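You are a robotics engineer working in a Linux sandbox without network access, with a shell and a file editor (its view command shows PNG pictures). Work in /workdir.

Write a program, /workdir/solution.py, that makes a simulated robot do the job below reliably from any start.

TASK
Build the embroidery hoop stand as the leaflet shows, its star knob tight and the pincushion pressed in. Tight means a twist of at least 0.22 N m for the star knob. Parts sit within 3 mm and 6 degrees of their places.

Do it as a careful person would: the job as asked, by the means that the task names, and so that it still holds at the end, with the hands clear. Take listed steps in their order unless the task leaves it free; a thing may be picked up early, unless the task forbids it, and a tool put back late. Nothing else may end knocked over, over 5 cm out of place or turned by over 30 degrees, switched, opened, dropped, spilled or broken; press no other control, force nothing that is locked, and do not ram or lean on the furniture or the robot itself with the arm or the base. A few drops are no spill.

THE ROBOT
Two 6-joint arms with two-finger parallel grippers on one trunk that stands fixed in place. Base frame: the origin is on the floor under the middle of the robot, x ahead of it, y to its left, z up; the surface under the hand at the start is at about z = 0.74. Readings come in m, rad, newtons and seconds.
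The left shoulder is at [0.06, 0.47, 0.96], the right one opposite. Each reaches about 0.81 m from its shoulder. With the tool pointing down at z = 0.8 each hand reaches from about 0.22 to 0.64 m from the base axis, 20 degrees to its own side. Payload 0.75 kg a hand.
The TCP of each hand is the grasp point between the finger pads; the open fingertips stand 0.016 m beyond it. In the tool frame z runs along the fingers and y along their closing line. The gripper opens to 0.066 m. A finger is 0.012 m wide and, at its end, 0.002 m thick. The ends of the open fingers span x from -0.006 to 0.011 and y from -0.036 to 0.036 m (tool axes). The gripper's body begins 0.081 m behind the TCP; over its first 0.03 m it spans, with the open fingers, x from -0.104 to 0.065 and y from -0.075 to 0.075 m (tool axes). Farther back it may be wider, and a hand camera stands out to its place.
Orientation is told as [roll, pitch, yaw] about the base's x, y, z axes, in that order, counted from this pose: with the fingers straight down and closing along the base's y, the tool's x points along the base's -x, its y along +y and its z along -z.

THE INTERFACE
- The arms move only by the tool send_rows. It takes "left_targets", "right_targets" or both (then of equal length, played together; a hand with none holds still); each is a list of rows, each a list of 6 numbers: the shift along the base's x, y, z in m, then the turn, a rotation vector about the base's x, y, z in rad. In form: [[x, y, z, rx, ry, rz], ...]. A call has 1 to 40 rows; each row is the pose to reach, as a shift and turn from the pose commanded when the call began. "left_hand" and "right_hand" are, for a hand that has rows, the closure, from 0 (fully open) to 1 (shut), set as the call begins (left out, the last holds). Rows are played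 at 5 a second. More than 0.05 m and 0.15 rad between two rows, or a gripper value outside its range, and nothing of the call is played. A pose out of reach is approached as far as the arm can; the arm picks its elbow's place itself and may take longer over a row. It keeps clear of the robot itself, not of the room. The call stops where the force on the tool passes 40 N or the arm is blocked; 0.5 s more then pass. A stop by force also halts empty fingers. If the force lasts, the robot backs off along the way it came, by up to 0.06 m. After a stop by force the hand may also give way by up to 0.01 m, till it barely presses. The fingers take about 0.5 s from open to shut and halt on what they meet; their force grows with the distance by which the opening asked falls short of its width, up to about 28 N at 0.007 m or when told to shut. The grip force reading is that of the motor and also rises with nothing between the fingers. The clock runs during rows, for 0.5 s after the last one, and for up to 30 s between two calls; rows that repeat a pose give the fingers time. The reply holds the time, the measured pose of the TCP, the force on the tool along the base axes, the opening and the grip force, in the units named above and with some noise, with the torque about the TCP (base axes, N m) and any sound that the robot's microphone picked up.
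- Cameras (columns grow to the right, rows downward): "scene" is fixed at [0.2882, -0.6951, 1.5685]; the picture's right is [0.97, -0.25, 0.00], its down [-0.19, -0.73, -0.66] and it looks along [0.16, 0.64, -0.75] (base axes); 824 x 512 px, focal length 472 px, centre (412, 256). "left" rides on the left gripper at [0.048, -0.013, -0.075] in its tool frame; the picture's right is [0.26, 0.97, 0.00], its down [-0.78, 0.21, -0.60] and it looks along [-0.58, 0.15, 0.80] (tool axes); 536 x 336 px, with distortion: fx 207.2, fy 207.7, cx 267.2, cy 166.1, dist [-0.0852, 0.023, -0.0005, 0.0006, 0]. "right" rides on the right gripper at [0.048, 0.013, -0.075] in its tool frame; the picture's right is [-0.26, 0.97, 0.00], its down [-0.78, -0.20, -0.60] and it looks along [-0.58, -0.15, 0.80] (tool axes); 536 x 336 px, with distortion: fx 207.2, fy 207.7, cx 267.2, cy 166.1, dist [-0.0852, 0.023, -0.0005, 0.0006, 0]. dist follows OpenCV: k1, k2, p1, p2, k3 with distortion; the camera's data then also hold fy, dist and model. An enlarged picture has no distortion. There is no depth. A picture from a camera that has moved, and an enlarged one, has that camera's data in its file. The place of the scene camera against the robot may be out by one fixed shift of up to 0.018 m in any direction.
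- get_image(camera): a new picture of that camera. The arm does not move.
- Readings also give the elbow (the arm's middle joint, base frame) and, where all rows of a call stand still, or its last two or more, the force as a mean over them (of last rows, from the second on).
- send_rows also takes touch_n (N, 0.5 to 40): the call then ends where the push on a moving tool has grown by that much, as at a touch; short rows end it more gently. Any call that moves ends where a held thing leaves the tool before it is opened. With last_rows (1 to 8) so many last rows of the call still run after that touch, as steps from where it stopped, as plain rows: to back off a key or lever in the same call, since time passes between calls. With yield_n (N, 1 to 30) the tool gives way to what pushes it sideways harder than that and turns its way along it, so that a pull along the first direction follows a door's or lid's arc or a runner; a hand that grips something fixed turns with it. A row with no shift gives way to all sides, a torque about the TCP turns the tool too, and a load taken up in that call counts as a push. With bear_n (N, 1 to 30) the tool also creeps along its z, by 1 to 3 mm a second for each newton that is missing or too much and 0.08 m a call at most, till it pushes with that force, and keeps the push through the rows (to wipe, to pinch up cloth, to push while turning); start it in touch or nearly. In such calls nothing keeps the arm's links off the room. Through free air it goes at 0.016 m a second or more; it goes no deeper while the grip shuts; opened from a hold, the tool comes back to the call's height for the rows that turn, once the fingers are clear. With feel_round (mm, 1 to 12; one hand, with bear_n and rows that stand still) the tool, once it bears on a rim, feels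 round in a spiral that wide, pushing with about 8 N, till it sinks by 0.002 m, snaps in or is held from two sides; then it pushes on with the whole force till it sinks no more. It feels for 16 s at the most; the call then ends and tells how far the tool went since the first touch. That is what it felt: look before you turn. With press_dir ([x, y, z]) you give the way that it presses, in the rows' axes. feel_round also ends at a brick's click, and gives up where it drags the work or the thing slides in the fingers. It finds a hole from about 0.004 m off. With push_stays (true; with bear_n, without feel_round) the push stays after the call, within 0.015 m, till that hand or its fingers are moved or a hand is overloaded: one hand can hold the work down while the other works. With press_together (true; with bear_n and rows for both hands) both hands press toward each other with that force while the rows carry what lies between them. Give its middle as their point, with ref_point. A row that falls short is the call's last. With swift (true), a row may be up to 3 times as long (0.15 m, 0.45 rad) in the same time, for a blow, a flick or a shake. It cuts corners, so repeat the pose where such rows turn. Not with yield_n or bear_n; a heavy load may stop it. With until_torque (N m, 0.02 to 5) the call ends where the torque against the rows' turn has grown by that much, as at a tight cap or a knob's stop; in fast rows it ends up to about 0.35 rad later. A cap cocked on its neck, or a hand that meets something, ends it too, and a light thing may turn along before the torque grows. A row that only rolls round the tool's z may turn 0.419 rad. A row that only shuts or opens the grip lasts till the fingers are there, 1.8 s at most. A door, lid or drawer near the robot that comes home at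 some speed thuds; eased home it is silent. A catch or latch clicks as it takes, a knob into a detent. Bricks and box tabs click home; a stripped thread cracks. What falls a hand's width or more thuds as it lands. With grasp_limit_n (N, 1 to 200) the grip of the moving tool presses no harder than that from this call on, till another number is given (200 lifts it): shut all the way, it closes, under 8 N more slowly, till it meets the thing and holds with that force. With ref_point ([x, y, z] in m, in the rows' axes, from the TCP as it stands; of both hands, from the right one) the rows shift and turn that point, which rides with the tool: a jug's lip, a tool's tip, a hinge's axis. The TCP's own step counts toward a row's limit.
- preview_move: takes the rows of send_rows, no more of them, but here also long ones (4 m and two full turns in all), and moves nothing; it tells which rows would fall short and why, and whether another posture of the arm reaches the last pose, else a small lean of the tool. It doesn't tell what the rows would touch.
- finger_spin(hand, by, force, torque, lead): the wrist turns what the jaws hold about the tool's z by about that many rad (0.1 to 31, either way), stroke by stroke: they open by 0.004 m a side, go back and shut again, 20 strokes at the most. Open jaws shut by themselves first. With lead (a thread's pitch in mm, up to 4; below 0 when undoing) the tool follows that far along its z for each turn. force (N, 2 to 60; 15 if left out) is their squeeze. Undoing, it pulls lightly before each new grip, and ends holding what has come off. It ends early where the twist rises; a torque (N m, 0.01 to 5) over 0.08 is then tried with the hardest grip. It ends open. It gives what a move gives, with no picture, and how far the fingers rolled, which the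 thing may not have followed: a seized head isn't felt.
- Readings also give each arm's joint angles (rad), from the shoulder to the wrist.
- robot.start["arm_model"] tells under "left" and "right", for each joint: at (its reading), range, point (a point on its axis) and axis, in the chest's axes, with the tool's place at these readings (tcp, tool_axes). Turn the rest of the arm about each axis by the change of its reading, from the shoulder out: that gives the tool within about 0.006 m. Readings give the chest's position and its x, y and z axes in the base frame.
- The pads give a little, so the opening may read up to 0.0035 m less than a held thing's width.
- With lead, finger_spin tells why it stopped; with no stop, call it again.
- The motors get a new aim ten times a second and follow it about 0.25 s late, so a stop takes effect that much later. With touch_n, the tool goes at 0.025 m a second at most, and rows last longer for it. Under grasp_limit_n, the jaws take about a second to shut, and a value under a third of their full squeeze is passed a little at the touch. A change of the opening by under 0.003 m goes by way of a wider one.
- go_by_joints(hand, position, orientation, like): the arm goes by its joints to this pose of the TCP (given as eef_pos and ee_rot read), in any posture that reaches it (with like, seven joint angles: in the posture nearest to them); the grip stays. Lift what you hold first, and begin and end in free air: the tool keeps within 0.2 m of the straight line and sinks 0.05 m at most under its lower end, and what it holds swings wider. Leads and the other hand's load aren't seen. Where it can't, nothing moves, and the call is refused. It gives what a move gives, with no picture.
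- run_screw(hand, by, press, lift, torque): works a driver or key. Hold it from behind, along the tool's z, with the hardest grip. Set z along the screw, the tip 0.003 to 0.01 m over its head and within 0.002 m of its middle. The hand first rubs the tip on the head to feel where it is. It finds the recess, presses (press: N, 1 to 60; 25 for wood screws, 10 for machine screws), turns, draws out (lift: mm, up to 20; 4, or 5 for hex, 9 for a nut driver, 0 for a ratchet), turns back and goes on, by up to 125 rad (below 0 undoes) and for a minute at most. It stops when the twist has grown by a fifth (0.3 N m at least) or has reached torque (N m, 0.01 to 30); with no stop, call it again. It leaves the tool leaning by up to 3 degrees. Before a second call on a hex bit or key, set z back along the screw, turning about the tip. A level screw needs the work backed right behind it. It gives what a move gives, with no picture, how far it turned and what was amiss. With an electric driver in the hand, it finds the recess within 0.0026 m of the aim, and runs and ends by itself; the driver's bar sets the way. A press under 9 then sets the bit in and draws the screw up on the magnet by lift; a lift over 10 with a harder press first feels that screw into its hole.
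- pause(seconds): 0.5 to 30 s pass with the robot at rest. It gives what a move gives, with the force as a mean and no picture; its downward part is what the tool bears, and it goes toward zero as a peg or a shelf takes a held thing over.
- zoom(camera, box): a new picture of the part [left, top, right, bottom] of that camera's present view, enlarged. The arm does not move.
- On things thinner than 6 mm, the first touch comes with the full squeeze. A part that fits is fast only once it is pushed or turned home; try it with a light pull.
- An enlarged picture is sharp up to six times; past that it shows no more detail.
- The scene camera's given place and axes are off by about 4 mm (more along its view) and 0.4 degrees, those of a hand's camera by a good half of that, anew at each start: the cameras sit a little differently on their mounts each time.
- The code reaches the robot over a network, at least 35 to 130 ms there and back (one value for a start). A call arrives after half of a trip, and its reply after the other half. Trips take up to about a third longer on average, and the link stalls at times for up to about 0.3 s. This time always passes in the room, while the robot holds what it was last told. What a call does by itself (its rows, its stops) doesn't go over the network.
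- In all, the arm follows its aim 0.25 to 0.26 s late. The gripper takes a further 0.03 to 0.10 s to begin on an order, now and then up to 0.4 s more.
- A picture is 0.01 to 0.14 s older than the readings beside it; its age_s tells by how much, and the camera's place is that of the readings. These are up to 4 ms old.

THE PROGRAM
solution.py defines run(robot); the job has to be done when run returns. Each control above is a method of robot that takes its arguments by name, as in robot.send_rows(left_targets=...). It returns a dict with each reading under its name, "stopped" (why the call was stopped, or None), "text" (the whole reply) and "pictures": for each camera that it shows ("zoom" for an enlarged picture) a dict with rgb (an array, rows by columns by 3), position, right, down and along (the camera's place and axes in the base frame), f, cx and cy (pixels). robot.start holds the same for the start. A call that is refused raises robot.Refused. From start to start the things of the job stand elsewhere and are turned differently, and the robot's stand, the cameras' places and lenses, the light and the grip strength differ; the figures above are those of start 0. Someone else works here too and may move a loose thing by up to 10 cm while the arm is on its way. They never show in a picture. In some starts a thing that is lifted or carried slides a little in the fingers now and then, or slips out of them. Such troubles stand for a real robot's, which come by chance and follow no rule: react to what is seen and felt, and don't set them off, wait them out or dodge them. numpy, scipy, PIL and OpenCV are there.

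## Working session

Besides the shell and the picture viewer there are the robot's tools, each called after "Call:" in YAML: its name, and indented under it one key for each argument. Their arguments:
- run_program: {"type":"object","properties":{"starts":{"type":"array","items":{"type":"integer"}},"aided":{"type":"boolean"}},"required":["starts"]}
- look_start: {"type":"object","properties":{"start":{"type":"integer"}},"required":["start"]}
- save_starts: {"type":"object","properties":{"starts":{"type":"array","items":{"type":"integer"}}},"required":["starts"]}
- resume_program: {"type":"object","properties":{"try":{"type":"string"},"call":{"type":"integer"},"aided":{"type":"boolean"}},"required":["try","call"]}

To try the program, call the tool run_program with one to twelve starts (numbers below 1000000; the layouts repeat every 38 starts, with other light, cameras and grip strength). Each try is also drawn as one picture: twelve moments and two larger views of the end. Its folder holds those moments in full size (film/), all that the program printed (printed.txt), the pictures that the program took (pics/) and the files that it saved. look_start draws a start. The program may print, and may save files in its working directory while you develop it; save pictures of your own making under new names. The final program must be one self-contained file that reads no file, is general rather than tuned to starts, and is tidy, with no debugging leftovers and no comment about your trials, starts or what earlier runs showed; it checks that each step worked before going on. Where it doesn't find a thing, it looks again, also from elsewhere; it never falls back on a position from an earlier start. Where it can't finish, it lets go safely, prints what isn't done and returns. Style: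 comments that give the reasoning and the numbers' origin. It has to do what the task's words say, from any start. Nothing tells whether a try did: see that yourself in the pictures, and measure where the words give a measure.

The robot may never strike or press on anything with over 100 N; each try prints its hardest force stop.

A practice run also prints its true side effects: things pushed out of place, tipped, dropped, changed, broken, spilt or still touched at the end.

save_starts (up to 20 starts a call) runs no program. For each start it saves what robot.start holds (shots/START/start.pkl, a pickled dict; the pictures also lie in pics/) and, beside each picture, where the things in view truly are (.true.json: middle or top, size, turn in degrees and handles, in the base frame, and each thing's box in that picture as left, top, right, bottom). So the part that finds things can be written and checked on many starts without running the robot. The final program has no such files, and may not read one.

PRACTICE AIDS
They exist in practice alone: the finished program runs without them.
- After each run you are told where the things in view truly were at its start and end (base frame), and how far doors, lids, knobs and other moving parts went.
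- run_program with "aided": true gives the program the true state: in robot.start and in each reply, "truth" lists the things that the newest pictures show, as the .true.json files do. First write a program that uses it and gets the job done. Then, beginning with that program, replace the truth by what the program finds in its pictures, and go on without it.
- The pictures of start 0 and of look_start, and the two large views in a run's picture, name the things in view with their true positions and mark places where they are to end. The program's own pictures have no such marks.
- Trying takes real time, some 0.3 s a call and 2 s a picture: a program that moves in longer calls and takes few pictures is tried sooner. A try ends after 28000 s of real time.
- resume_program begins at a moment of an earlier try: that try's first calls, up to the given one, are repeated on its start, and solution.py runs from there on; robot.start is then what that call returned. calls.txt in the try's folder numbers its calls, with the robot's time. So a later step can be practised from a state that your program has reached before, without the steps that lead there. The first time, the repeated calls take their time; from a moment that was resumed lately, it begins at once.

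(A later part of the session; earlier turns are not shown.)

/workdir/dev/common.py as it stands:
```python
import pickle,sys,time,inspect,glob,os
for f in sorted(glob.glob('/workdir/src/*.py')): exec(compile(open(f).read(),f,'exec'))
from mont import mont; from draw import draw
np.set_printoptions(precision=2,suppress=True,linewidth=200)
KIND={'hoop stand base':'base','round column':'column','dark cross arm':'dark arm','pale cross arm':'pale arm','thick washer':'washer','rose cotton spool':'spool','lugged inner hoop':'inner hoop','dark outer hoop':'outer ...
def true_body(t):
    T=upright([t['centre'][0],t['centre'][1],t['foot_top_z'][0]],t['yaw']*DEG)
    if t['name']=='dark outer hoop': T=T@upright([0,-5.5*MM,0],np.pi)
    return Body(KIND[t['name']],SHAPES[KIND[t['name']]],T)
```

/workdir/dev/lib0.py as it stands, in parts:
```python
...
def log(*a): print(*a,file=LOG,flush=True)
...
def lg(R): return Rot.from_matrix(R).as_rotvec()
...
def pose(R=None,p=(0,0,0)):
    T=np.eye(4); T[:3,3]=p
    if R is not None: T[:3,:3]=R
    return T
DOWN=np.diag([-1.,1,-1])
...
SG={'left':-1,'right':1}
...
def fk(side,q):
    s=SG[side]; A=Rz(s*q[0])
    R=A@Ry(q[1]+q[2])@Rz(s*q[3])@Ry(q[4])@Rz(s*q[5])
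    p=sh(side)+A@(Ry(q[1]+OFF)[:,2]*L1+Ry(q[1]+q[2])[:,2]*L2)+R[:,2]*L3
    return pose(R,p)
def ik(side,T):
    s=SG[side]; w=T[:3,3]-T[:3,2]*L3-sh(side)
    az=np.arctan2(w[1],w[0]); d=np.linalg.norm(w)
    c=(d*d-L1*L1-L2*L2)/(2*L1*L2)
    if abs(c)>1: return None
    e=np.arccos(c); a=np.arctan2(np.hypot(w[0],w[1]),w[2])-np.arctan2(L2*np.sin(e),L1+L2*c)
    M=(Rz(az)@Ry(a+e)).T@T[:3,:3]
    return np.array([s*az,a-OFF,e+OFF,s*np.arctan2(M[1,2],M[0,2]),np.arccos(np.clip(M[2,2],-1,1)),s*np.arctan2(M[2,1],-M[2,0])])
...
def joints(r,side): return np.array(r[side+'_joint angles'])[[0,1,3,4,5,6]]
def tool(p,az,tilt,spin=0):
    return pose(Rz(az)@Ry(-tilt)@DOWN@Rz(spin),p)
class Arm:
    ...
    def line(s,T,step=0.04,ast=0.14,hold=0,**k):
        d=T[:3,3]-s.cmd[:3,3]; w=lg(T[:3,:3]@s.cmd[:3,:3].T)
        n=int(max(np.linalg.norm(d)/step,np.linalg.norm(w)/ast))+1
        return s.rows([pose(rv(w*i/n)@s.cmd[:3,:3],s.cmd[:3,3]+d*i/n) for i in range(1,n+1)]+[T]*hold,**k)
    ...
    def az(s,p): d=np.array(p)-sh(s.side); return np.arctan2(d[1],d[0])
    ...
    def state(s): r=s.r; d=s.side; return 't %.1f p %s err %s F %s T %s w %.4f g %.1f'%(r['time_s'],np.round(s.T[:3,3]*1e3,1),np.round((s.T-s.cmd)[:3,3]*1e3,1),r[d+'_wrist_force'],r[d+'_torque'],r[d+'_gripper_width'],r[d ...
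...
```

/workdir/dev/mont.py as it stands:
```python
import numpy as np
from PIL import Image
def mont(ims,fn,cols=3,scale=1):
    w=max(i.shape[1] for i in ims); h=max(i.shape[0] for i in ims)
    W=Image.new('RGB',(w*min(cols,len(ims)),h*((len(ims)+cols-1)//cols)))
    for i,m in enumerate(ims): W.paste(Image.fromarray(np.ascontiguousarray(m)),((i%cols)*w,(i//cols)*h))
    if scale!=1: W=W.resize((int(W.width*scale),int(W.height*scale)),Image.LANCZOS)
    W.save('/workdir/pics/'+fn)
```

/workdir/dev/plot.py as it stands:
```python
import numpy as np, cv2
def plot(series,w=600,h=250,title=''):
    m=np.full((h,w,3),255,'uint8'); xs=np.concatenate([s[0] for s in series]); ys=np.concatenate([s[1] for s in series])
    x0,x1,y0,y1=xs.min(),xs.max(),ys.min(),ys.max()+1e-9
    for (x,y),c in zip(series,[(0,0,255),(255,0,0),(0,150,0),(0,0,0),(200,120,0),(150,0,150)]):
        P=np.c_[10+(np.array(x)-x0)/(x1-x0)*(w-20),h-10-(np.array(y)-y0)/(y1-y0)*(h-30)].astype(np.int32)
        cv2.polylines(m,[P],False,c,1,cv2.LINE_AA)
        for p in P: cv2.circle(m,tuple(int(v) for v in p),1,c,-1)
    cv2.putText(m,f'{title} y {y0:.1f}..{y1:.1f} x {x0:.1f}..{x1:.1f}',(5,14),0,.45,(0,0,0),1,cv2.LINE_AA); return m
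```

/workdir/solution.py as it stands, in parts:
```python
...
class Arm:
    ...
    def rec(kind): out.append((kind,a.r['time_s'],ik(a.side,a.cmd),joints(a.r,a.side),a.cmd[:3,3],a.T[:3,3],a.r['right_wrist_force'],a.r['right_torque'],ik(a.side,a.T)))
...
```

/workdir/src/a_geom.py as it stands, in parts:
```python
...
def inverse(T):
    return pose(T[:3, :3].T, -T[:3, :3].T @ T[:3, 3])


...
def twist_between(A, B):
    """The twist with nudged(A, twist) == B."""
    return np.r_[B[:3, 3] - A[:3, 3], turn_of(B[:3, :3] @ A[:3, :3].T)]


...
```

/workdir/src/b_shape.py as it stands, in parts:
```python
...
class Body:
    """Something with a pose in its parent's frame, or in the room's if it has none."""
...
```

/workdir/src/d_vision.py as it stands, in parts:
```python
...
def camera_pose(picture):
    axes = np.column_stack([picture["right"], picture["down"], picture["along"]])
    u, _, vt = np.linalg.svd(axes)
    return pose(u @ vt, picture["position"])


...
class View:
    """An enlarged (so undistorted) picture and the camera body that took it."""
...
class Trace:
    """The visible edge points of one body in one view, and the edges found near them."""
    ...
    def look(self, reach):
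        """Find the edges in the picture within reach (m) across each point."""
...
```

View /workdir/pics/a.png

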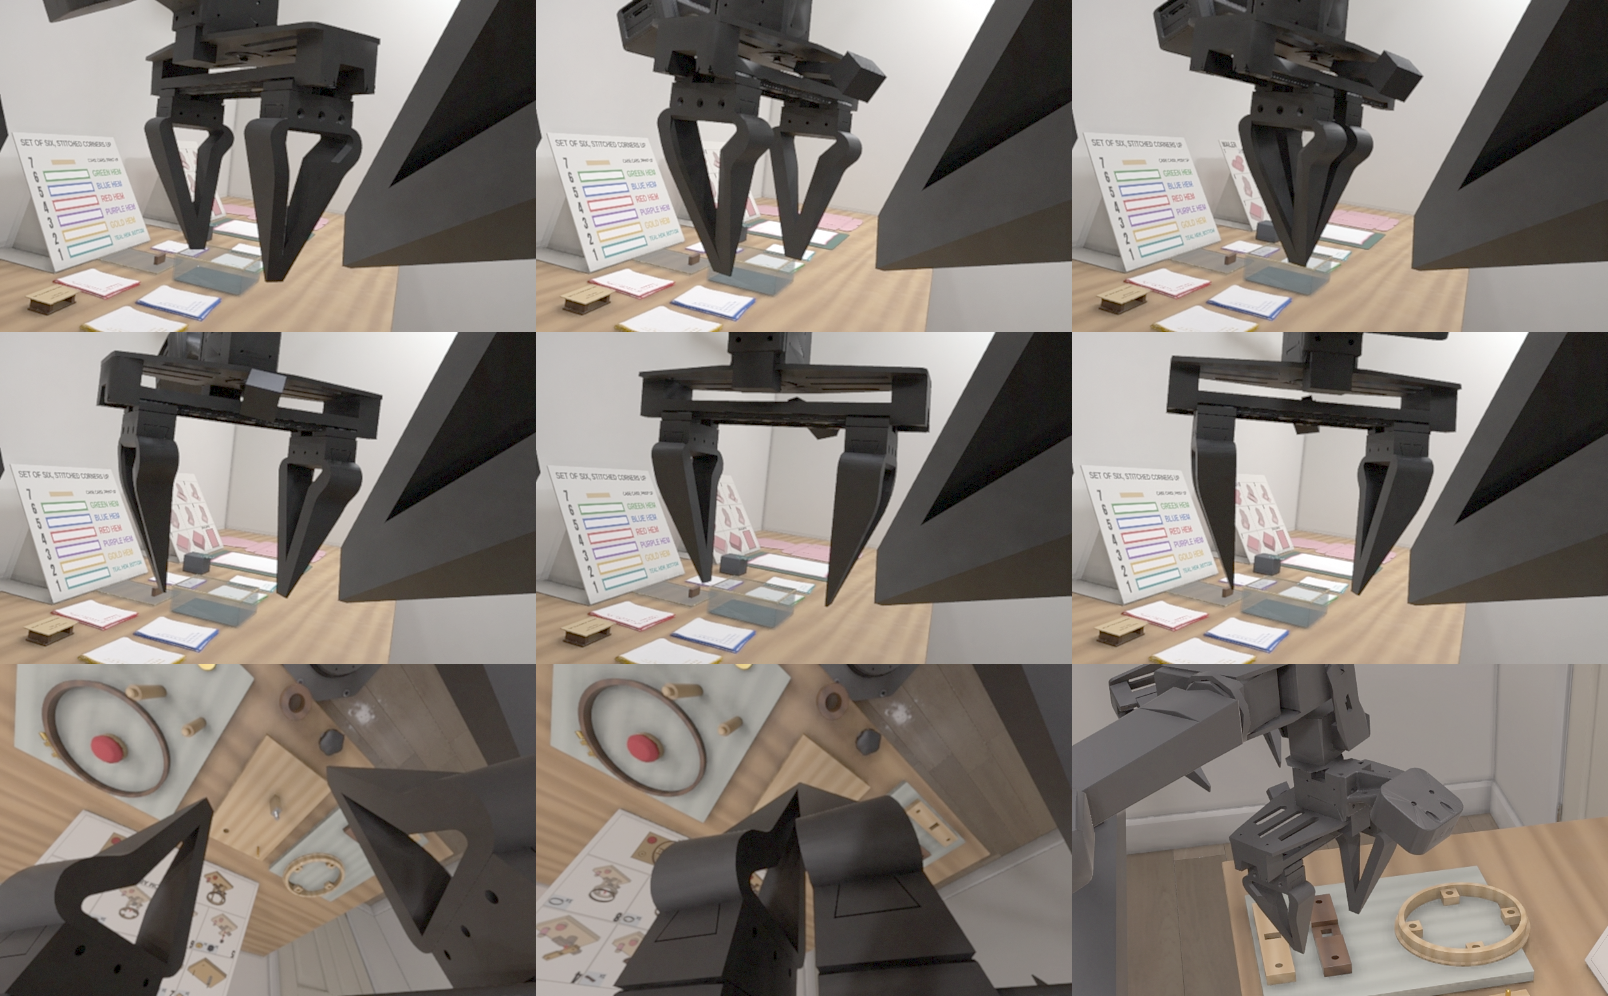

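```bash
cd /workdir/dev && cat > t.py <<'EOF'
from common import *
from plot import plot
import lib0
d=pickle.load(open('../runs/009_start16/d.pkl','rb'))
R=[x for x in d if x[0] in('ramp','hold')]
c=np.array([x[2] for x in R]); q=np.array([x[8] for x in R]); qj=np.array([x[3] for x in R]); W=np.array([np.r_[x[6],x[7]] for x in R])
def jac(side,q):
    T=lib0.fk(side,q); return np.array([twist_between(T,lib0.fk(side,q+1e-6*e))/1e-6 for e in np.eye(6)]).T
tau=W@jac('right',q[0]); n=np.arange(len(R))
ims=[]
for j in range(6): ims+=[plot([(n,(c[:,j]-c[0,j])*1e3),(n,(q[:,j]-c[0,j])*1e3),(n,(qj[:,j]-c[0,j])*1e3)],400,200,f'q{j+1}'),plot([(n,tau[:,j])],400,200,'tau')]
mont(ims,'a.png',4)
EOF
python t.py
```

```text
(no output)
```

View /workdir/pics/a.png

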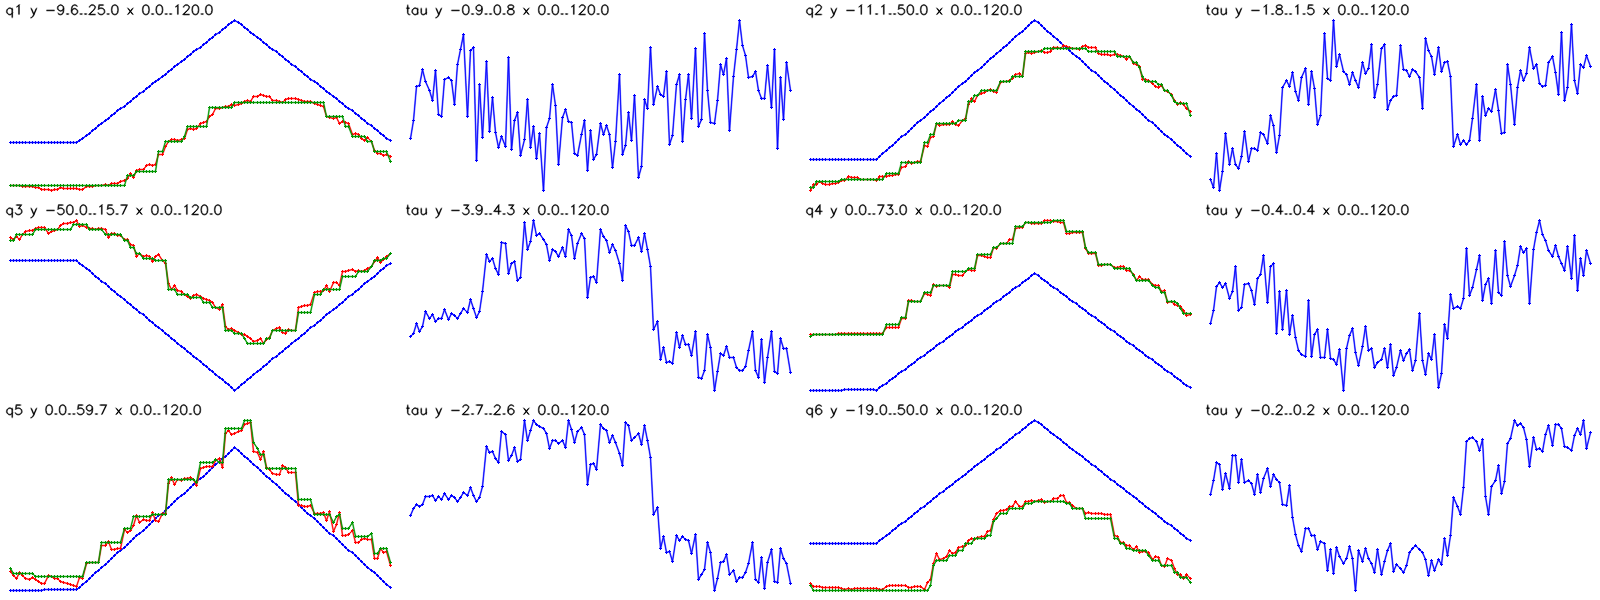

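```bash
cd /workdir && cat > dev/e5.py <<'EOF'
def run(robot):
    A=[Arm(robot,'right'),Arm(robot,'left')]; out=[]; rng=np.random.default_rng(int(robot.start['left_eef_pos'][0]*1e4))
    def both(seqs):
        kw={}
        for a,Ts in zip(A,seqs):
            kw[a.side+'_targets']=[list(T[:3,3]-a.cmd[:3,3])+list(lg(T[:3,:3]@a.cmd[:3,:3].T)) for T in Ts]; a.cmd=Ts[-1].copy()
        r=robot.send_rows(**kw)
        if r['stopped']: log('STOP',r['stopped'])
        for a in A: a.r=r
    band=np.array([6.3,14.5,12,3,2,5])*1e-3
    for P,tilt in (([.48,.17,.92],.3),([.40,.25,.95],0)):
      for a in A:
        p=np.array(P)*[1,-SG[a.side],1]; T=tool(p,a.az(p),tilt)
        a.r=robot.go_by_joints(hand=a.side,position=list(p),orientation=list(Rot.from_matrix(T[:3,:3]@DOWN).as_euler('xyz'))); a.cmd=T
        log(a.state(),(ik(a.side,T)-ik(a.side,a.T))*1e3); log(a.r['text'][:300])
      A[0].r=A[1].r
      for i in range(90):
        mode=i%3; seqs=[]; rec=[]
        for a in A:
            q=ik(a.side,a.T); u=rng.choice([-1,1],6)*(band*rng.uniform(.6,1.0,6)+rng.uniform(0,1,6)*np.array([8,12,12,14,14,14])*1e-3)
            aim=fk(a.side,q+u); rest=fk(a.side,q+np.sign(u)*np.maximum(abs(u)-band,0))
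            seqs.append([aim]*(1,2,4)[mode]+[rest]); rec.append(dict(side=a.side,mode=mode,q=q,u=u,tilt=tilt,qj=joints(a.r,a.side),prev=ik(a.side,a.cmd)))
        both(seqs)
        for a,x in zip(A,rec): x['q1']=ik(a.side,a.T); x['qj1']=joints(a.r,a.side); out.append(x)
    pickle.dump(out,open('d.pkl','wb'))
EOF
cat dev/lib0.py dev/e5.py > solution.py
```

```text
(no output)
```

Call:
run_program:
  starts: [16,2]
  aided: true

```text
start 16: the program ran to its end; ended at 243 s after 184 calls; force stops 0; side effects: hs board a is still touched; hs board b is still touched; picture: runs/010_start16/film.png
truly, at the start (base frame, m): hoop stand base middle [0.5, -0.02, 0.785], turned -95.0 degrees; round column middle [0.629, -0.031, 0.758], turned 139.0 degrees; dark cross arm middle [0.454, 0.212, 0.763], turned -92.0 degrees; pale cross arm middle [0.392, 0.336, 0.763], turned -91.0 degrees; thick washer middle [0.34, 0.077, 0.743], turned -109.0 degrees; rose cotton spool middle [0.465, -0.461, 0.76], turned -110.0 degrees; lugged inner hoop middle [0.586, 0.262, 0.764], turned -88.0 degrees; dark outer hoop middle [0.554, -0.299, 0.763], turned -140.0 degrees; hoop leg middle [0.435, -0.205, 0.791], turned -90.0 degrees; hoop leg middle [0.435, -0.265, 0.791], turned -90.0 degrees; hoop leg middle [0.435, -0.325, 0.791], turned -90.0 degrees; hoop leg middle [0.435, -0.385, 0.791], turned -90.0 degrees; star knob middle [0.372, -0.134, 0.751], turned 7.0 degrees; pincushion middle [0.392, -0.477, 0.761], turned -113.0 degrees; hoop parts board middle [0.524, 0.26, 0.748], turned -88.0 degrees
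truly, at the end (base frame, m): hoop stand base middle [0.5, -0.02, 0.785], turned -95.0 degrees; round column middle [0.629, -0.031, 0.758], turned 139.0 degrees; dark cross arm middle [0.443, 0.224, 0.763], turned -94.0 degrees; pale cross arm middle [0.392, 0.344, 0.763], turned -92.0 degrees; thick washer middle [0.34, 0.077, 0.743], turned -109.0 degrees; rose cotton spool middle [0.465, -0.461, 0.76], turned -110.0 degrees; lugged inner hoop middle [0.586, 0.262, 0.764], turned -88.0 degrees; dark outer hoop middle [0.554, -0.299, 0.763], turned -140.0 degrees; hoop leg middle [0.384, -0.222, 0.763], turned -71.0 degrees; hoop leg middle [0.435, -0.265, 0.791], turned -78.0 degrees; hoop leg middle [0.435, -0.325, 0.791], turned -90.0 degrees; hoop leg middle [0.435, -0.385, 0.791], turned -90.0 degrees; star knob middle [0.372, -0.134, 0.751], turned 7.0 degrees; pincushion middle [0.392, -0.477, 0.761], turned -113.0 degrees; leg parts board middle [0.495, -0.295, 0.755], turned -90.0 degrees; hoop parts board middle [0.524, 0.26, 0.748], turned -88.0 degrees

start 2: the program ran to its end; ended at 231 s after 184 calls; force stops 0; side effects: hs board a is still touched; hs board b is still touched; picture: runs/010_start2/film.png
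truly, at the start (base frame, m): hoop stand base middle [0.568, -0.073, 0.785], turned -123.0 degrees; round column middle [0.368, 0.0, 0.758], turned 169.0 degrees; dark cross arm middle [0.482, 0.21, 0.763], turned -92.0 degrees; pale cross arm middle [0.413, 0.238, 0.763], turned 95.0 degrees; thick washer middle [0.406, -0.307, 0.759], turned 166.0 degrees; rose cotton spool middle [0.378, -0.462, 0.76], turned -83.0 degrees; lugged inner hoop middle [0.597, 0.177, 0.764], turned 86.0 degrees; dark outer hoop middle [0.605, -0.353, 0.763], turned -141.0 degrees; hoop leg middle [0.487, -0.258, 0.791], turned -90.0 degrees; hoop leg middle [0.486, -0.318, 0.791], turned -90.0 degrees; hoop leg middle [0.486, -0.378, 0.791], turned -90.0 degrees; hoop leg middle [0.485, -0.438, 0.791], turned -90.0 degrees; star knob middle [0.392, -0.086, 0.751], turned -6.0 degrees; pincushion middle [0.601, -0.349, 0.768], turned -90.0 degrees; hoop parts board middle [0.547, 0.208, 0.748], turned -92.0 degrees; leg parts board middle [0.546, -0.348, 0.755], turned -90.0 degrees
truly, at the end (base frame, m): hoop stand base middle [0.568, -0.073, 0.785], turned -123.0 degrees; round column middle [0.368, 0.0, 0.758], turned 169.0 degrees; dark cross arm middle [0.482, 0.211, 0.763], turned -92.0 degrees; pale cross arm middle [0.371, 0.249, 0.747], turned 90.0 degrees; thick washer middle [0.407, -0.307, 0.759], turned 166.0 degrees; rose cotton spool middle [0.378, -0.462, 0.76], turned -83.0 degrees; lugged inner hoop middle [0.597, 0.177, 0.764], turned 86.0 degrees; dark outer hoop middle [0.605, -0.353, 0.763], turned -141.0 degrees; hoop leg middle [0.487, -0.258, 0.791], turned -91.0 degrees; hoop leg middle [0.487, -0.318, 0.791], turned -91.0 degrees; hoop leg middle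 [0.486, -0.378, 0.791], turned -91.0 degrees; hoop leg middle [0.486, -0.438, 0.791], turned -91.0 degrees; star knob middle [0.392, -0.086, 0.751], turned -6.0 degrees; pincushion middle [0.602, -0.349, 0.768], turned -91.0 degrees; leg parts board middle [0.547, -0.348, 0.755], turned -91.0 degrees; hoop parts board middle [0.547, 0.208, 0.748], turned -92.0 degrees
```

```bash
cd /workdir/dev && cut -c1-260 ../runs/010_start16/log.txt | grep -v '^\(left\|right\|time\|chest\)' | head -20; grep '^t ' ../runs/010_start2/log.txt; cat > t.py <<'EOF'
from common import *
import lib0
def scat(S,w=400,h=260,title=''):
    m=np.full((h,w,3),255,'uint8'); f=lambda x,y:(int(w/2+x*7),int(h/2-y*7))
    for k in range(-30,31,10): cv2.line(m,f(k,-30),f(k,30),(220,)*3); cv2.line(m,f(-30,k),f(30,k),(220,)*3)
    for (x,y),c in zip(S,[(0,0,255),(255,0,0),(0,150,0)]):
        for a,b in zip(x,y): cv2.circle(m,f(a,b),2,c,-1)
    cv2.putText(m,title,(5,14),0,.45,(0,0,0),1,cv2.LINE_AA); return m
ims=[]
for s,side in ((16,'left'),(2,'right')):
    d=[x for x in pickle.load(open(f'../runs/010_start{s}/d.pkl','rb')) if x['side']==side]
    print([round(lib0.fk(side,x['q1'])[2,3],3) for x in d[::10]])
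    d=[x for x in d if lib0.fk(side,x['q1'])[2,3]>.8]
    for j in range(6): ims.append(scat([([x['u'][j]*1e3 for x in d if x['mode']==k],[(x['q1']-x['q'])[j]*1e3 for x in d if x['mode']==k]) for k in range(3)],title=f'{s} q{j+1}'))
mont(ims,'a.png',3)
EOF
python t.py
```

```text
t 1.7 p [ 478.2 -169.6  915.3] err [-1.8  0.4 -4.7] F [1.3, 1.9, 3.1] T [0.01, 0.15, -0.13] w 0.0661 g 0.1 [-2.8958 -7.9873 -1.2419  0.7443 -2.7648 -9.2123]
t 3.4 p [477.9 170.1 915.2] err [-2.1  0.1 -4.8] F [1.6, -0.9, 4.4] T [0.04, 0.1, 0.14] w 0.0660 g 0.0 [-2.1379 -7.4876 -2.0082 -0.2463 -4.4975 -5.9815]
t 123.4 p [ 398.7 -248.7  939. ] err [ -1.3   1.3 -11. ] F [8.5, 6.8, 0.5] T [-0.08, 0.0, -0.1] w 0.0662 g 0.0 [ -6.8788 -29.0687   2.6793   5.1776  -3.6254  -3.7507]
t 124.7 p [399.3 249.2 938.3] err [ -0.7  -0.8 -11.7] F [7.8, -5.9, 0.1] T [0.03, -0.07, 0.09] w 0.0660 g 0.1 [ -5.0497 -26.1759  -3.8571   5.2317   7.0221  -2.9915]
t 1.6 p [ 477.7 -170.7  915.1] err [-2.3 -0.7 -4.9] F [-1.1, 1.3, 3.8] T [-0.08, 0.06, -0.05] w 0.0664 g 0.1 [ -1.4885  -8.1488  -0.4953  -0.0146  -9.3404 -10.3052]
t 3.0 p [477.9 170.8 915.2] err [-2.1  0.8 -4.8] F [0.7, -0.6, 2.6] T [0.04, 0.07, 0.1] w 0.0659 g 0.1 [-0.5273 -5.1089 -6.275  -1.8654 -0.6139 -0.5884]
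t 117.4 p [ 395.5 -252.1  934. ] err [ -4.5  -2.1 -16. ] F [-0.1, 0.6, -5.5] T [-0.07, -0.08, -0.07] w 0.0661 g 0.1 [ -4.1114 -26.8944 -18.4475   5.0756   5.3164  -5.993 ]
t 118.6 p [400.8 251.7 938.1] err [  0.8   1.7 -11.9] F [10.1, -5.3, -0.9] T [-0.08, -0.08, -0.07] w 0.0660 g 0.3 [  6.4538 -26.7426  -3.7571  -3.9542   6.458   11.3815]
[np.float64(0.898), np.float64(0.811), np.float64(0.786), np.float64(0.785), np.float64(0.784), np.float64(0.784), np.float64(0.783), np.float64(0.783), np.float64(0.783), np.float64(0.935), np.float64(0.879), np.float64(0.825), np.float64(0.795), np.float64(0.757), np.float64(0.752), np.float64(0.754), np.float64(0.754), np.float64(0.755)]
[np.float64(0.906), np.float64(0.844), np.float64(0.771), np.float64(0.77), np.float64(0.769), np.float64(0.768), np.float64(0.766), np.float64(0.766), np.float64(0.764), np.float64(0.926), np.float64(0.865), np.float64(0.815), np.float64(0.774), np.float64(0.756), np.float64(0.74), np.float64(0.739), np.float64(0.744), np.float64(0.744)]
```

View /workdir/pics/a.png

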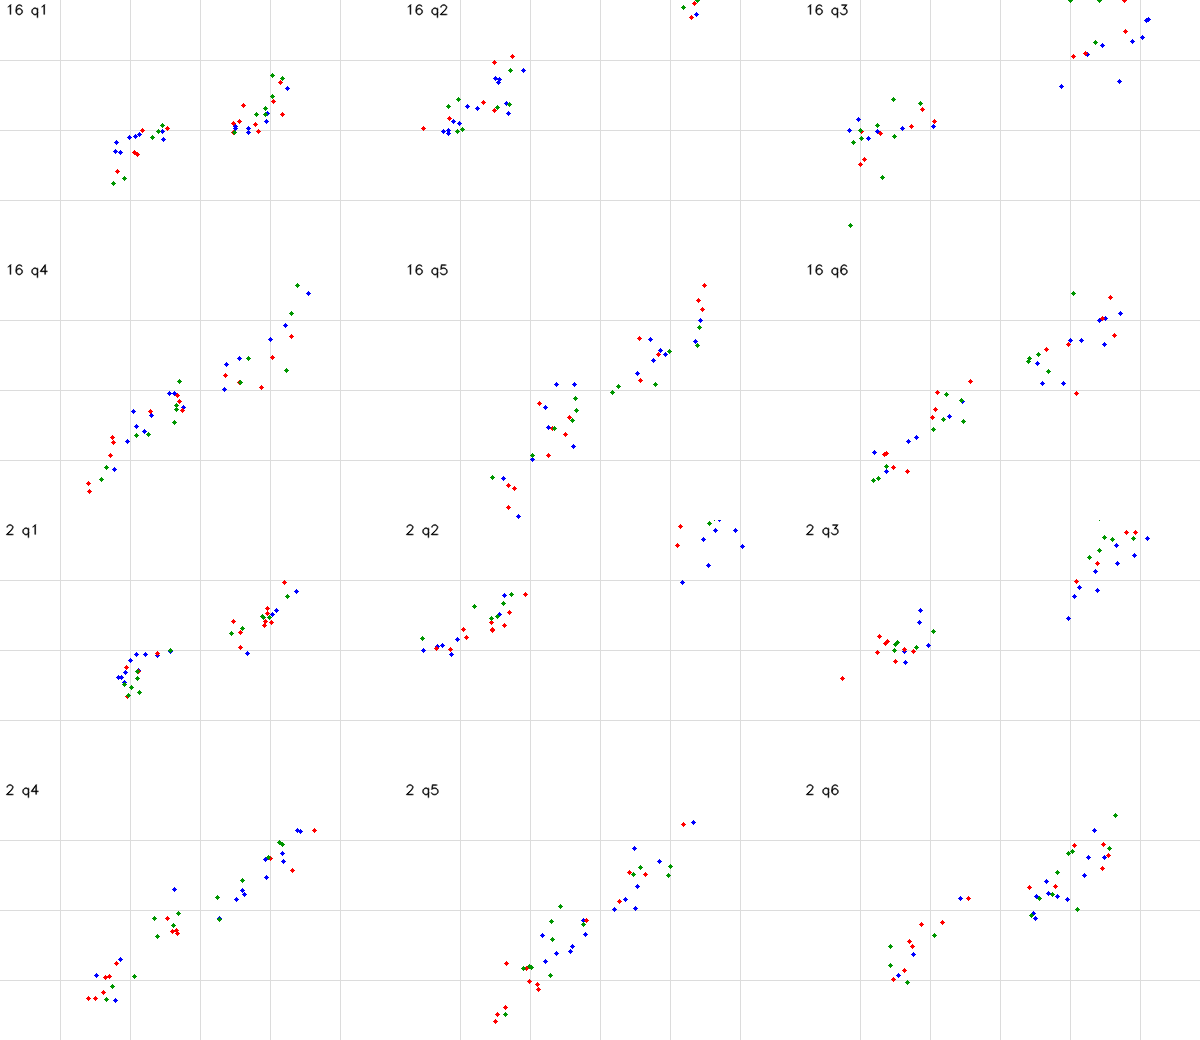

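```bash
cd /workdir && cat > dev/e5.py <<'EOF'
def run(robot):
    A=[Arm(robot,'right'),Arm(robot,'left')]; out=[]; rng=np.random.default_rng(int(robot.start['left_eef_pos'][0]*1e4))
    def both(seqs):
        kw={}
        for a,Ts in zip(A,seqs):
            kw[a.side+'_targets']=[list(T[:3,3]-a.cmd[:3,3])+list(lg(T[:3,:3]@a.cmd[:3,:3].T)) for T in Ts]; a.cmd=Ts[-1].copy()
        r=robot.send_rows(**kw)
        if r['stopped']: log('STOP',r['stopped'])
        for a in A: a.r=r
    band=np.array([6.3,14.5,12,3,2,5])*1e-3
    for P,tilt,daz in (([.52,.17,.90],.4,.5),([.42,.25,.90],0,0)):
      for a in A:
        p=np.array(P)*[1,-SG[a.side],1]; a.T0=T=tool(p,a.az(p)-daz*SG[a.side],tilt)
        a.r=robot.go_by_joints(hand=a.side,position=list(p),orientation=list(Rot.from_matrix(T[:3,:3]@DOWN).as_euler('xyz'))); a.cmd=T
      A[0].r=A[1].r
      for mode in range(5):
       for i in range(10):
        seqs=[]; rec=[]
        for a in A:
            T=a.T0.copy(); T[:3,3]+=rng.uniform(-2e-3,2e-3,3)
            Q=lambda h:ik(a.side,pose(T[:3,:3],T[:3,3]+[0,0,h]))
            s=np.sign(ik(a.side,a.T0)-ik(a.side,pose(T[:3,:3],a.T0[:3,3]+[0,0,.01]))+1e-6); back=-s*(band+np.array([8,8,8,15,15,15])*1e-3); on=s*band
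            qs=[[Q(.012)+back]*2+[Q(.012)+on]+[Q(h)+on for h in (.009,.006,.003,0,0)],
                [Q(.012)+back]*2+[Q(.012)+on]+[Q(h)+on for h in (0,0)],
                [Q(.0)+back]*2+[Q(0)+on]*2,
                [Q(.0)+back]*2+[Q(0)+on]*2+[Q(0)],
                [Q(.012)+back]*2+[Q(.012)+on]+[Q(h)+on for h in (.009,.006,.004,.002,.001,.0005,0)]][mode]
            seqs.append([fk(a.side,q) for q in qs]); rec.append(dict(side=a.side,mode=mode,T=T,tilt=tilt))
        both(seqs)
        for a,x in zip(A,rec): x['T1']=a.T; x['qj1']=joints(a.r,a.side); out.append(x)
    pickle.dump(out,open('d.pkl','wb'))
EOF
cat dev/lib0.py dev/e5.py > solution.py
```

```text
(no output)
```

Call:
run_program:
  starts: [16]
  aided: true

```text
start 16: the program ran to its end; ended at 199 s after 104 calls; force stops 0; side effects: none; picture: runs/011_start16/film.png
truly, at the start (base frame, m): hoop stand base middle [0.5, -0.02, 0.785], turned -95.0 degrees; round column middle [0.629, -0.031, 0.758], turned 139.0 degrees; dark cross arm middle [0.454, 0.212, 0.763], turned -92.0 degrees; pale cross arm middle [0.392, 0.336, 0.763], turned -91.0 degrees; thick washer middle [0.34, 0.077, 0.743], turned -109.0 degrees; rose cotton spool middle [0.465, -0.461, 0.76], turned -110.0 degrees; lugged inner hoop middle [0.586, 0.262, 0.764], turned -88.0 degrees; dark outer hoop middle [0.554, -0.299, 0.763], turned -140.0 degrees; hoop leg middle [0.435, -0.205, 0.791], turned -90.0 degrees; hoop leg middle [0.435, -0.265, 0.791], turned -90.0 degrees; hoop leg middle [0.435, -0.325, 0.791], turned -90.0 degrees; hoop leg middle [0.435, -0.385, 0.791], turned -90.0 degrees; star knob middle [0.372, -0.134, 0.751], turned 7.0 degrees; pincushion middle [0.392, -0.477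, 0.761], turned -113.0 degrees; hoop parts board middle [0.524, 0.26, 0.748], turned -88.0 degrees
truly, at the end (base frame, m): hoop stand base middle [0.5, -0.02, 0.785], turned -95.0 degrees; round column middle [0.629, -0.031, 0.758], turned 139.0 degrees; dark cross arm middle [0.454, 0.212, 0.763], turned -92.0 degrees; pale cross arm middle [0.392, 0.336, 0.763], turned -91.0 degrees; thick washer middle [0.34, 0.077, 0.743], turned -109.0 degrees; rose cotton spool middle [0.465, -0.461, 0.76], turned -110.0 degrees; lugged inner hoop middle [0.586, 0.262, 0.764], turned -88.0 degrees; dark outer hoop middle [0.554, -0.299, 0.763], turned -140.0 degrees; hoop leg middle [0.435, -0.205, 0.791], turned -90.0 degrees; hoop leg middle [0.435, -0.265, 0.791], turned -90.0 degrees; hoop leg middle [0.435, -0.325, 0.791], turned -90.0 degrees; hoop leg middle [0.435, -0.385, 0.791], turned -90.0 degrees; star knob middle [0.372, -0.134, 0.751], turned 7.0 degrees; pincushion middle [0.392, -0.477, 0.761], turned -113.0 degrees; leg parts board middle [0.495, -0.295, 0.755], turned -90.0 degrees; hoop parts board middle [0.524, 0.26, 0.748], turned -88.0 degrees
```

```bash
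cd /workdir/dev; cat > t.py <<'EOF'
from common import *
import lib0
D=pickle.load(open(sorted(glob.glob('../runs/*/d.pkl'))[-1],'rb'))
for mode in range(5):
  for tilt in (.4,0):
    for side in ('left','right'):
        d=[x for x in D if (x['side'],x['mode'],x['tilt'])==(side,mode,tilt)][1:]
        e=np.array([twist_between(x['T'],x['T1']) for x in d])*1e3; q=np.array([lib0.ik(side,x['T1'])-lib0.ik(side,x['T']) for x in d])*1e3
        print(mode,tilt,side[0],'mean',e.mean(0).round(1),'sd',e.std(0).round(2),'q',q.mean(0).round(0),q.std(0).round(1))
EOF
python t.py
```

```text
0 0.4 l mean [ -5.4   2.6 -17.3  23.4  29.6  -1.6] sd [0.62 0.6  0.42 2.04 1.68 3.09] q [ 3. 23. 15. -1.  1.  1.] [1.4 1.4 3.5 2.4 4.  3.1]
0 0.4 r mean [ -4.8  -3.4 -17.1 -22.3  30.2  -0.3] sd [0.41 0.61 0.65 1.51 2.74 1.51] q [ 0. 22. 14.  1.  1.  0.] [1.1 2.1 4.1 2.7 4.8 2.9]
0 0 l mean [ -5.1   2.1 -12.3  16.1  29.5   0.4] sd [0.42 0.71 0.38 1.89 1.8  2.27] q [ 1. 22. 12.  2. -0.  1.] [1.9 1.9 2.6 2.1 2.7 1.9]
0 0 r mean [ -4.9  -2.3 -12.  -14.9  29.1  -0.8] sd [0.49 0.65 0.58 1.18 2.21 2.25] q [ 0. 21. 12.  3. -1. -0.] [1.9 1.8 3.  2.  2.8 3.6]
1 0.4 l mean [ -5.5   2.8 -17.4  23.3  30.4  -0.2] sd [0.64 0.49 1.54 1.61 1.99 1.52] q [ 2. 23. 15. -0.  1.  2.] [1.5 3.4 3.5 3.2 4.2 3.5]
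1 0.4 r mean [ -5.2  -4.  -16.9 -21.8  29.2  -0.1] sd [0.57 0.44 0.59 1.52 2.46 1.24] q [-0. 20. 19.  0. -2.  0.] [0.8 2.1 5.1 2.5 5.2 2.3]
1 0 l mean [ -5.5   2.3 -11.9  16.3  28.6   0.1] sd [0.66 0.74 0.89 1.87 1.97 1.25] q [ 2. 19. 14.  1. -1.  1.] [2.2 2.1 3.5 1.5 4.3 2.7]
1 0 r mean [ -5.1  -2.1 -11.8 -15.1  27.9   0.1] sd [0.65 0.77 0.8  2.51 2.23 1.55] q [ 1. 20. 14.  2. -1.  0.] [3.2 2.3 2.7 2.7 3.5 5.2]
2 0.4 l mean [ -5.3   3.7 -17.4  23.6  28.9  -1.3] sd [0.71 0.74 1.41 1.73 1.49 1.02] q [ 1. 21. 18. -1. -2.  0.] [1.4 3.  5.9 1.7 5.2 2. ]
2 0.4 r mean [ -5.8  -4.2 -17.3 -21.2  28.2  -1.3] sd [0.71 0.68 0.77 1.28 1.91 1.48] q [ 1. 18. 23. -2. -5.  4.] [1.6 2.  2.2 1.9 2.  2.7]
2 0 l mean [ -5.7   1.6 -11.7  16.3  27.5  -1. ] sd [0.79 1.   1.02 2.3  0.72 0.84] q [ 4. 19. 14.  1. -1.  2.] [2.9 3.  3.1 2.1 3.6 3.3]
2 0 r mean [ -4.   -2.1 -12.3 -15.2  27.4  -0.5] sd [0.6  1.07 0.99 1.17 2.05 2.61] q [-0. 23. 10.  1. -2. -0.] [2.5 3.2 4.9 1.9 3.8 2.5]
3 0.4 l mean [ -4.6   2.8 -15.5  19.9  28.3  -0.2] sd [0.62 0.37 0.79 1.02 2.16 1.7 ] q [ 1. 20. 12.  2.  2. -1.] [1.1 1.7 1.7 1.7 2.1 2.9]
3 0.4 r mean [ -4.7  -3.7 -15.9 -20.1  28.4  -1.7] sd [0.73 1.27 1.08 2.59 2.17 1.83] q [-0. 19. 16.  1. -0.  1.] [2.2 1.4 2.9 2.7 1.6 3.3]
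3 0 l mean [ -4.8   2.7 -11.   18.3  26.7  -2.9] sd [1.06 0.69 0.4  1.1  1.54 1.35] q [ 1. 19. 12. -2.  2. -1.] [1.2 3.3 5.  1.3 2.6 1.7]
3 0 r mean [ -4.   -2.  -11.  -15.2  26.3  -2.7] sd [0.89 0.66 0.94 1.44 1.99 0.58] q [ 1. 21.  9.  1.  1.  3.] [1.9 1.3 3.  1.8 3.2 1.7]
4 0.4 l mean [ -5.5   2.4 -17.4  23.5  29.8  -2.5] sd [0.6  0.51 0.45 1.37 1.74 1.09] q [ 3. 23. 14. -0.  1.  0.] [1.2 2.2 4.5 2.  3.8 1.9]
4 0.4 r mean [ -5.3  -3.1 -17.2 -22.5  30.5  -0.3] sd [0.26 0.74 0.41 1.79 2.51 1.68] q [ 1. 22. 15.  1.  1.  1.] [1.4 1.5 3.  2.9 3.6 3.3]
4 0 l mean [ -5.2   1.7 -12.3  17.8  31.8  -0.1] sd [0.45 0.64 0.45 1.28 2.09 1.63] q [ 2. 23.  9.  2.  4.  1.] [1.7 1.1 2.2 1.8 1.2 3. ]
4 0 r mean [ -5.4  -1.8 -12.1 -15.3  29.9   0.4] sd [0.51 0.57 0.38 2.69 2.08 1.94] q [ 2. 21. 12.  3.  0.  0.] [2.1 2.2 3.8 1.8 4.6 3.9]
```

```bash
cd /workdir
cd dev && cat > t.py <<'EOF'
from common import *
d=pickle.load(open('../runs/006_start18/d.pkl','rb'))
G=[x for x in d if x.get('name')=='grip']
ims=[]
for g in (G[0],G[1]):
    hand=Body('h',local=g['T']); cam=Body('c',local=inverse(g['T'])@camera_pose(g['own']),parent=hand)
    F=[Body('f',FINGERS[k],pose(at=EY*k*g['w']/2),hand) for k in (1,-1)]
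    v=View(g['own'],cam); tr=[Trace(v,f,F) for f in F]
    for t in tr: t.look(1e-3)
    m=cv2.resize(v.rgb,None,fx=2.6,fy=2.6,interpolation=cv2.INTER_CUBIC); m=(255*(m/255.)**.5).astype('uint8')
    for t in tr:
        for u in t.uv*2.6: cv2.circle(m,(int(u[0]),int(u[1])),1,(0,255,0),-1)
    ims.append(m[220:])
mont(ims,'a.png',1)
EOF
python t.py
```

```text
(no output)
```

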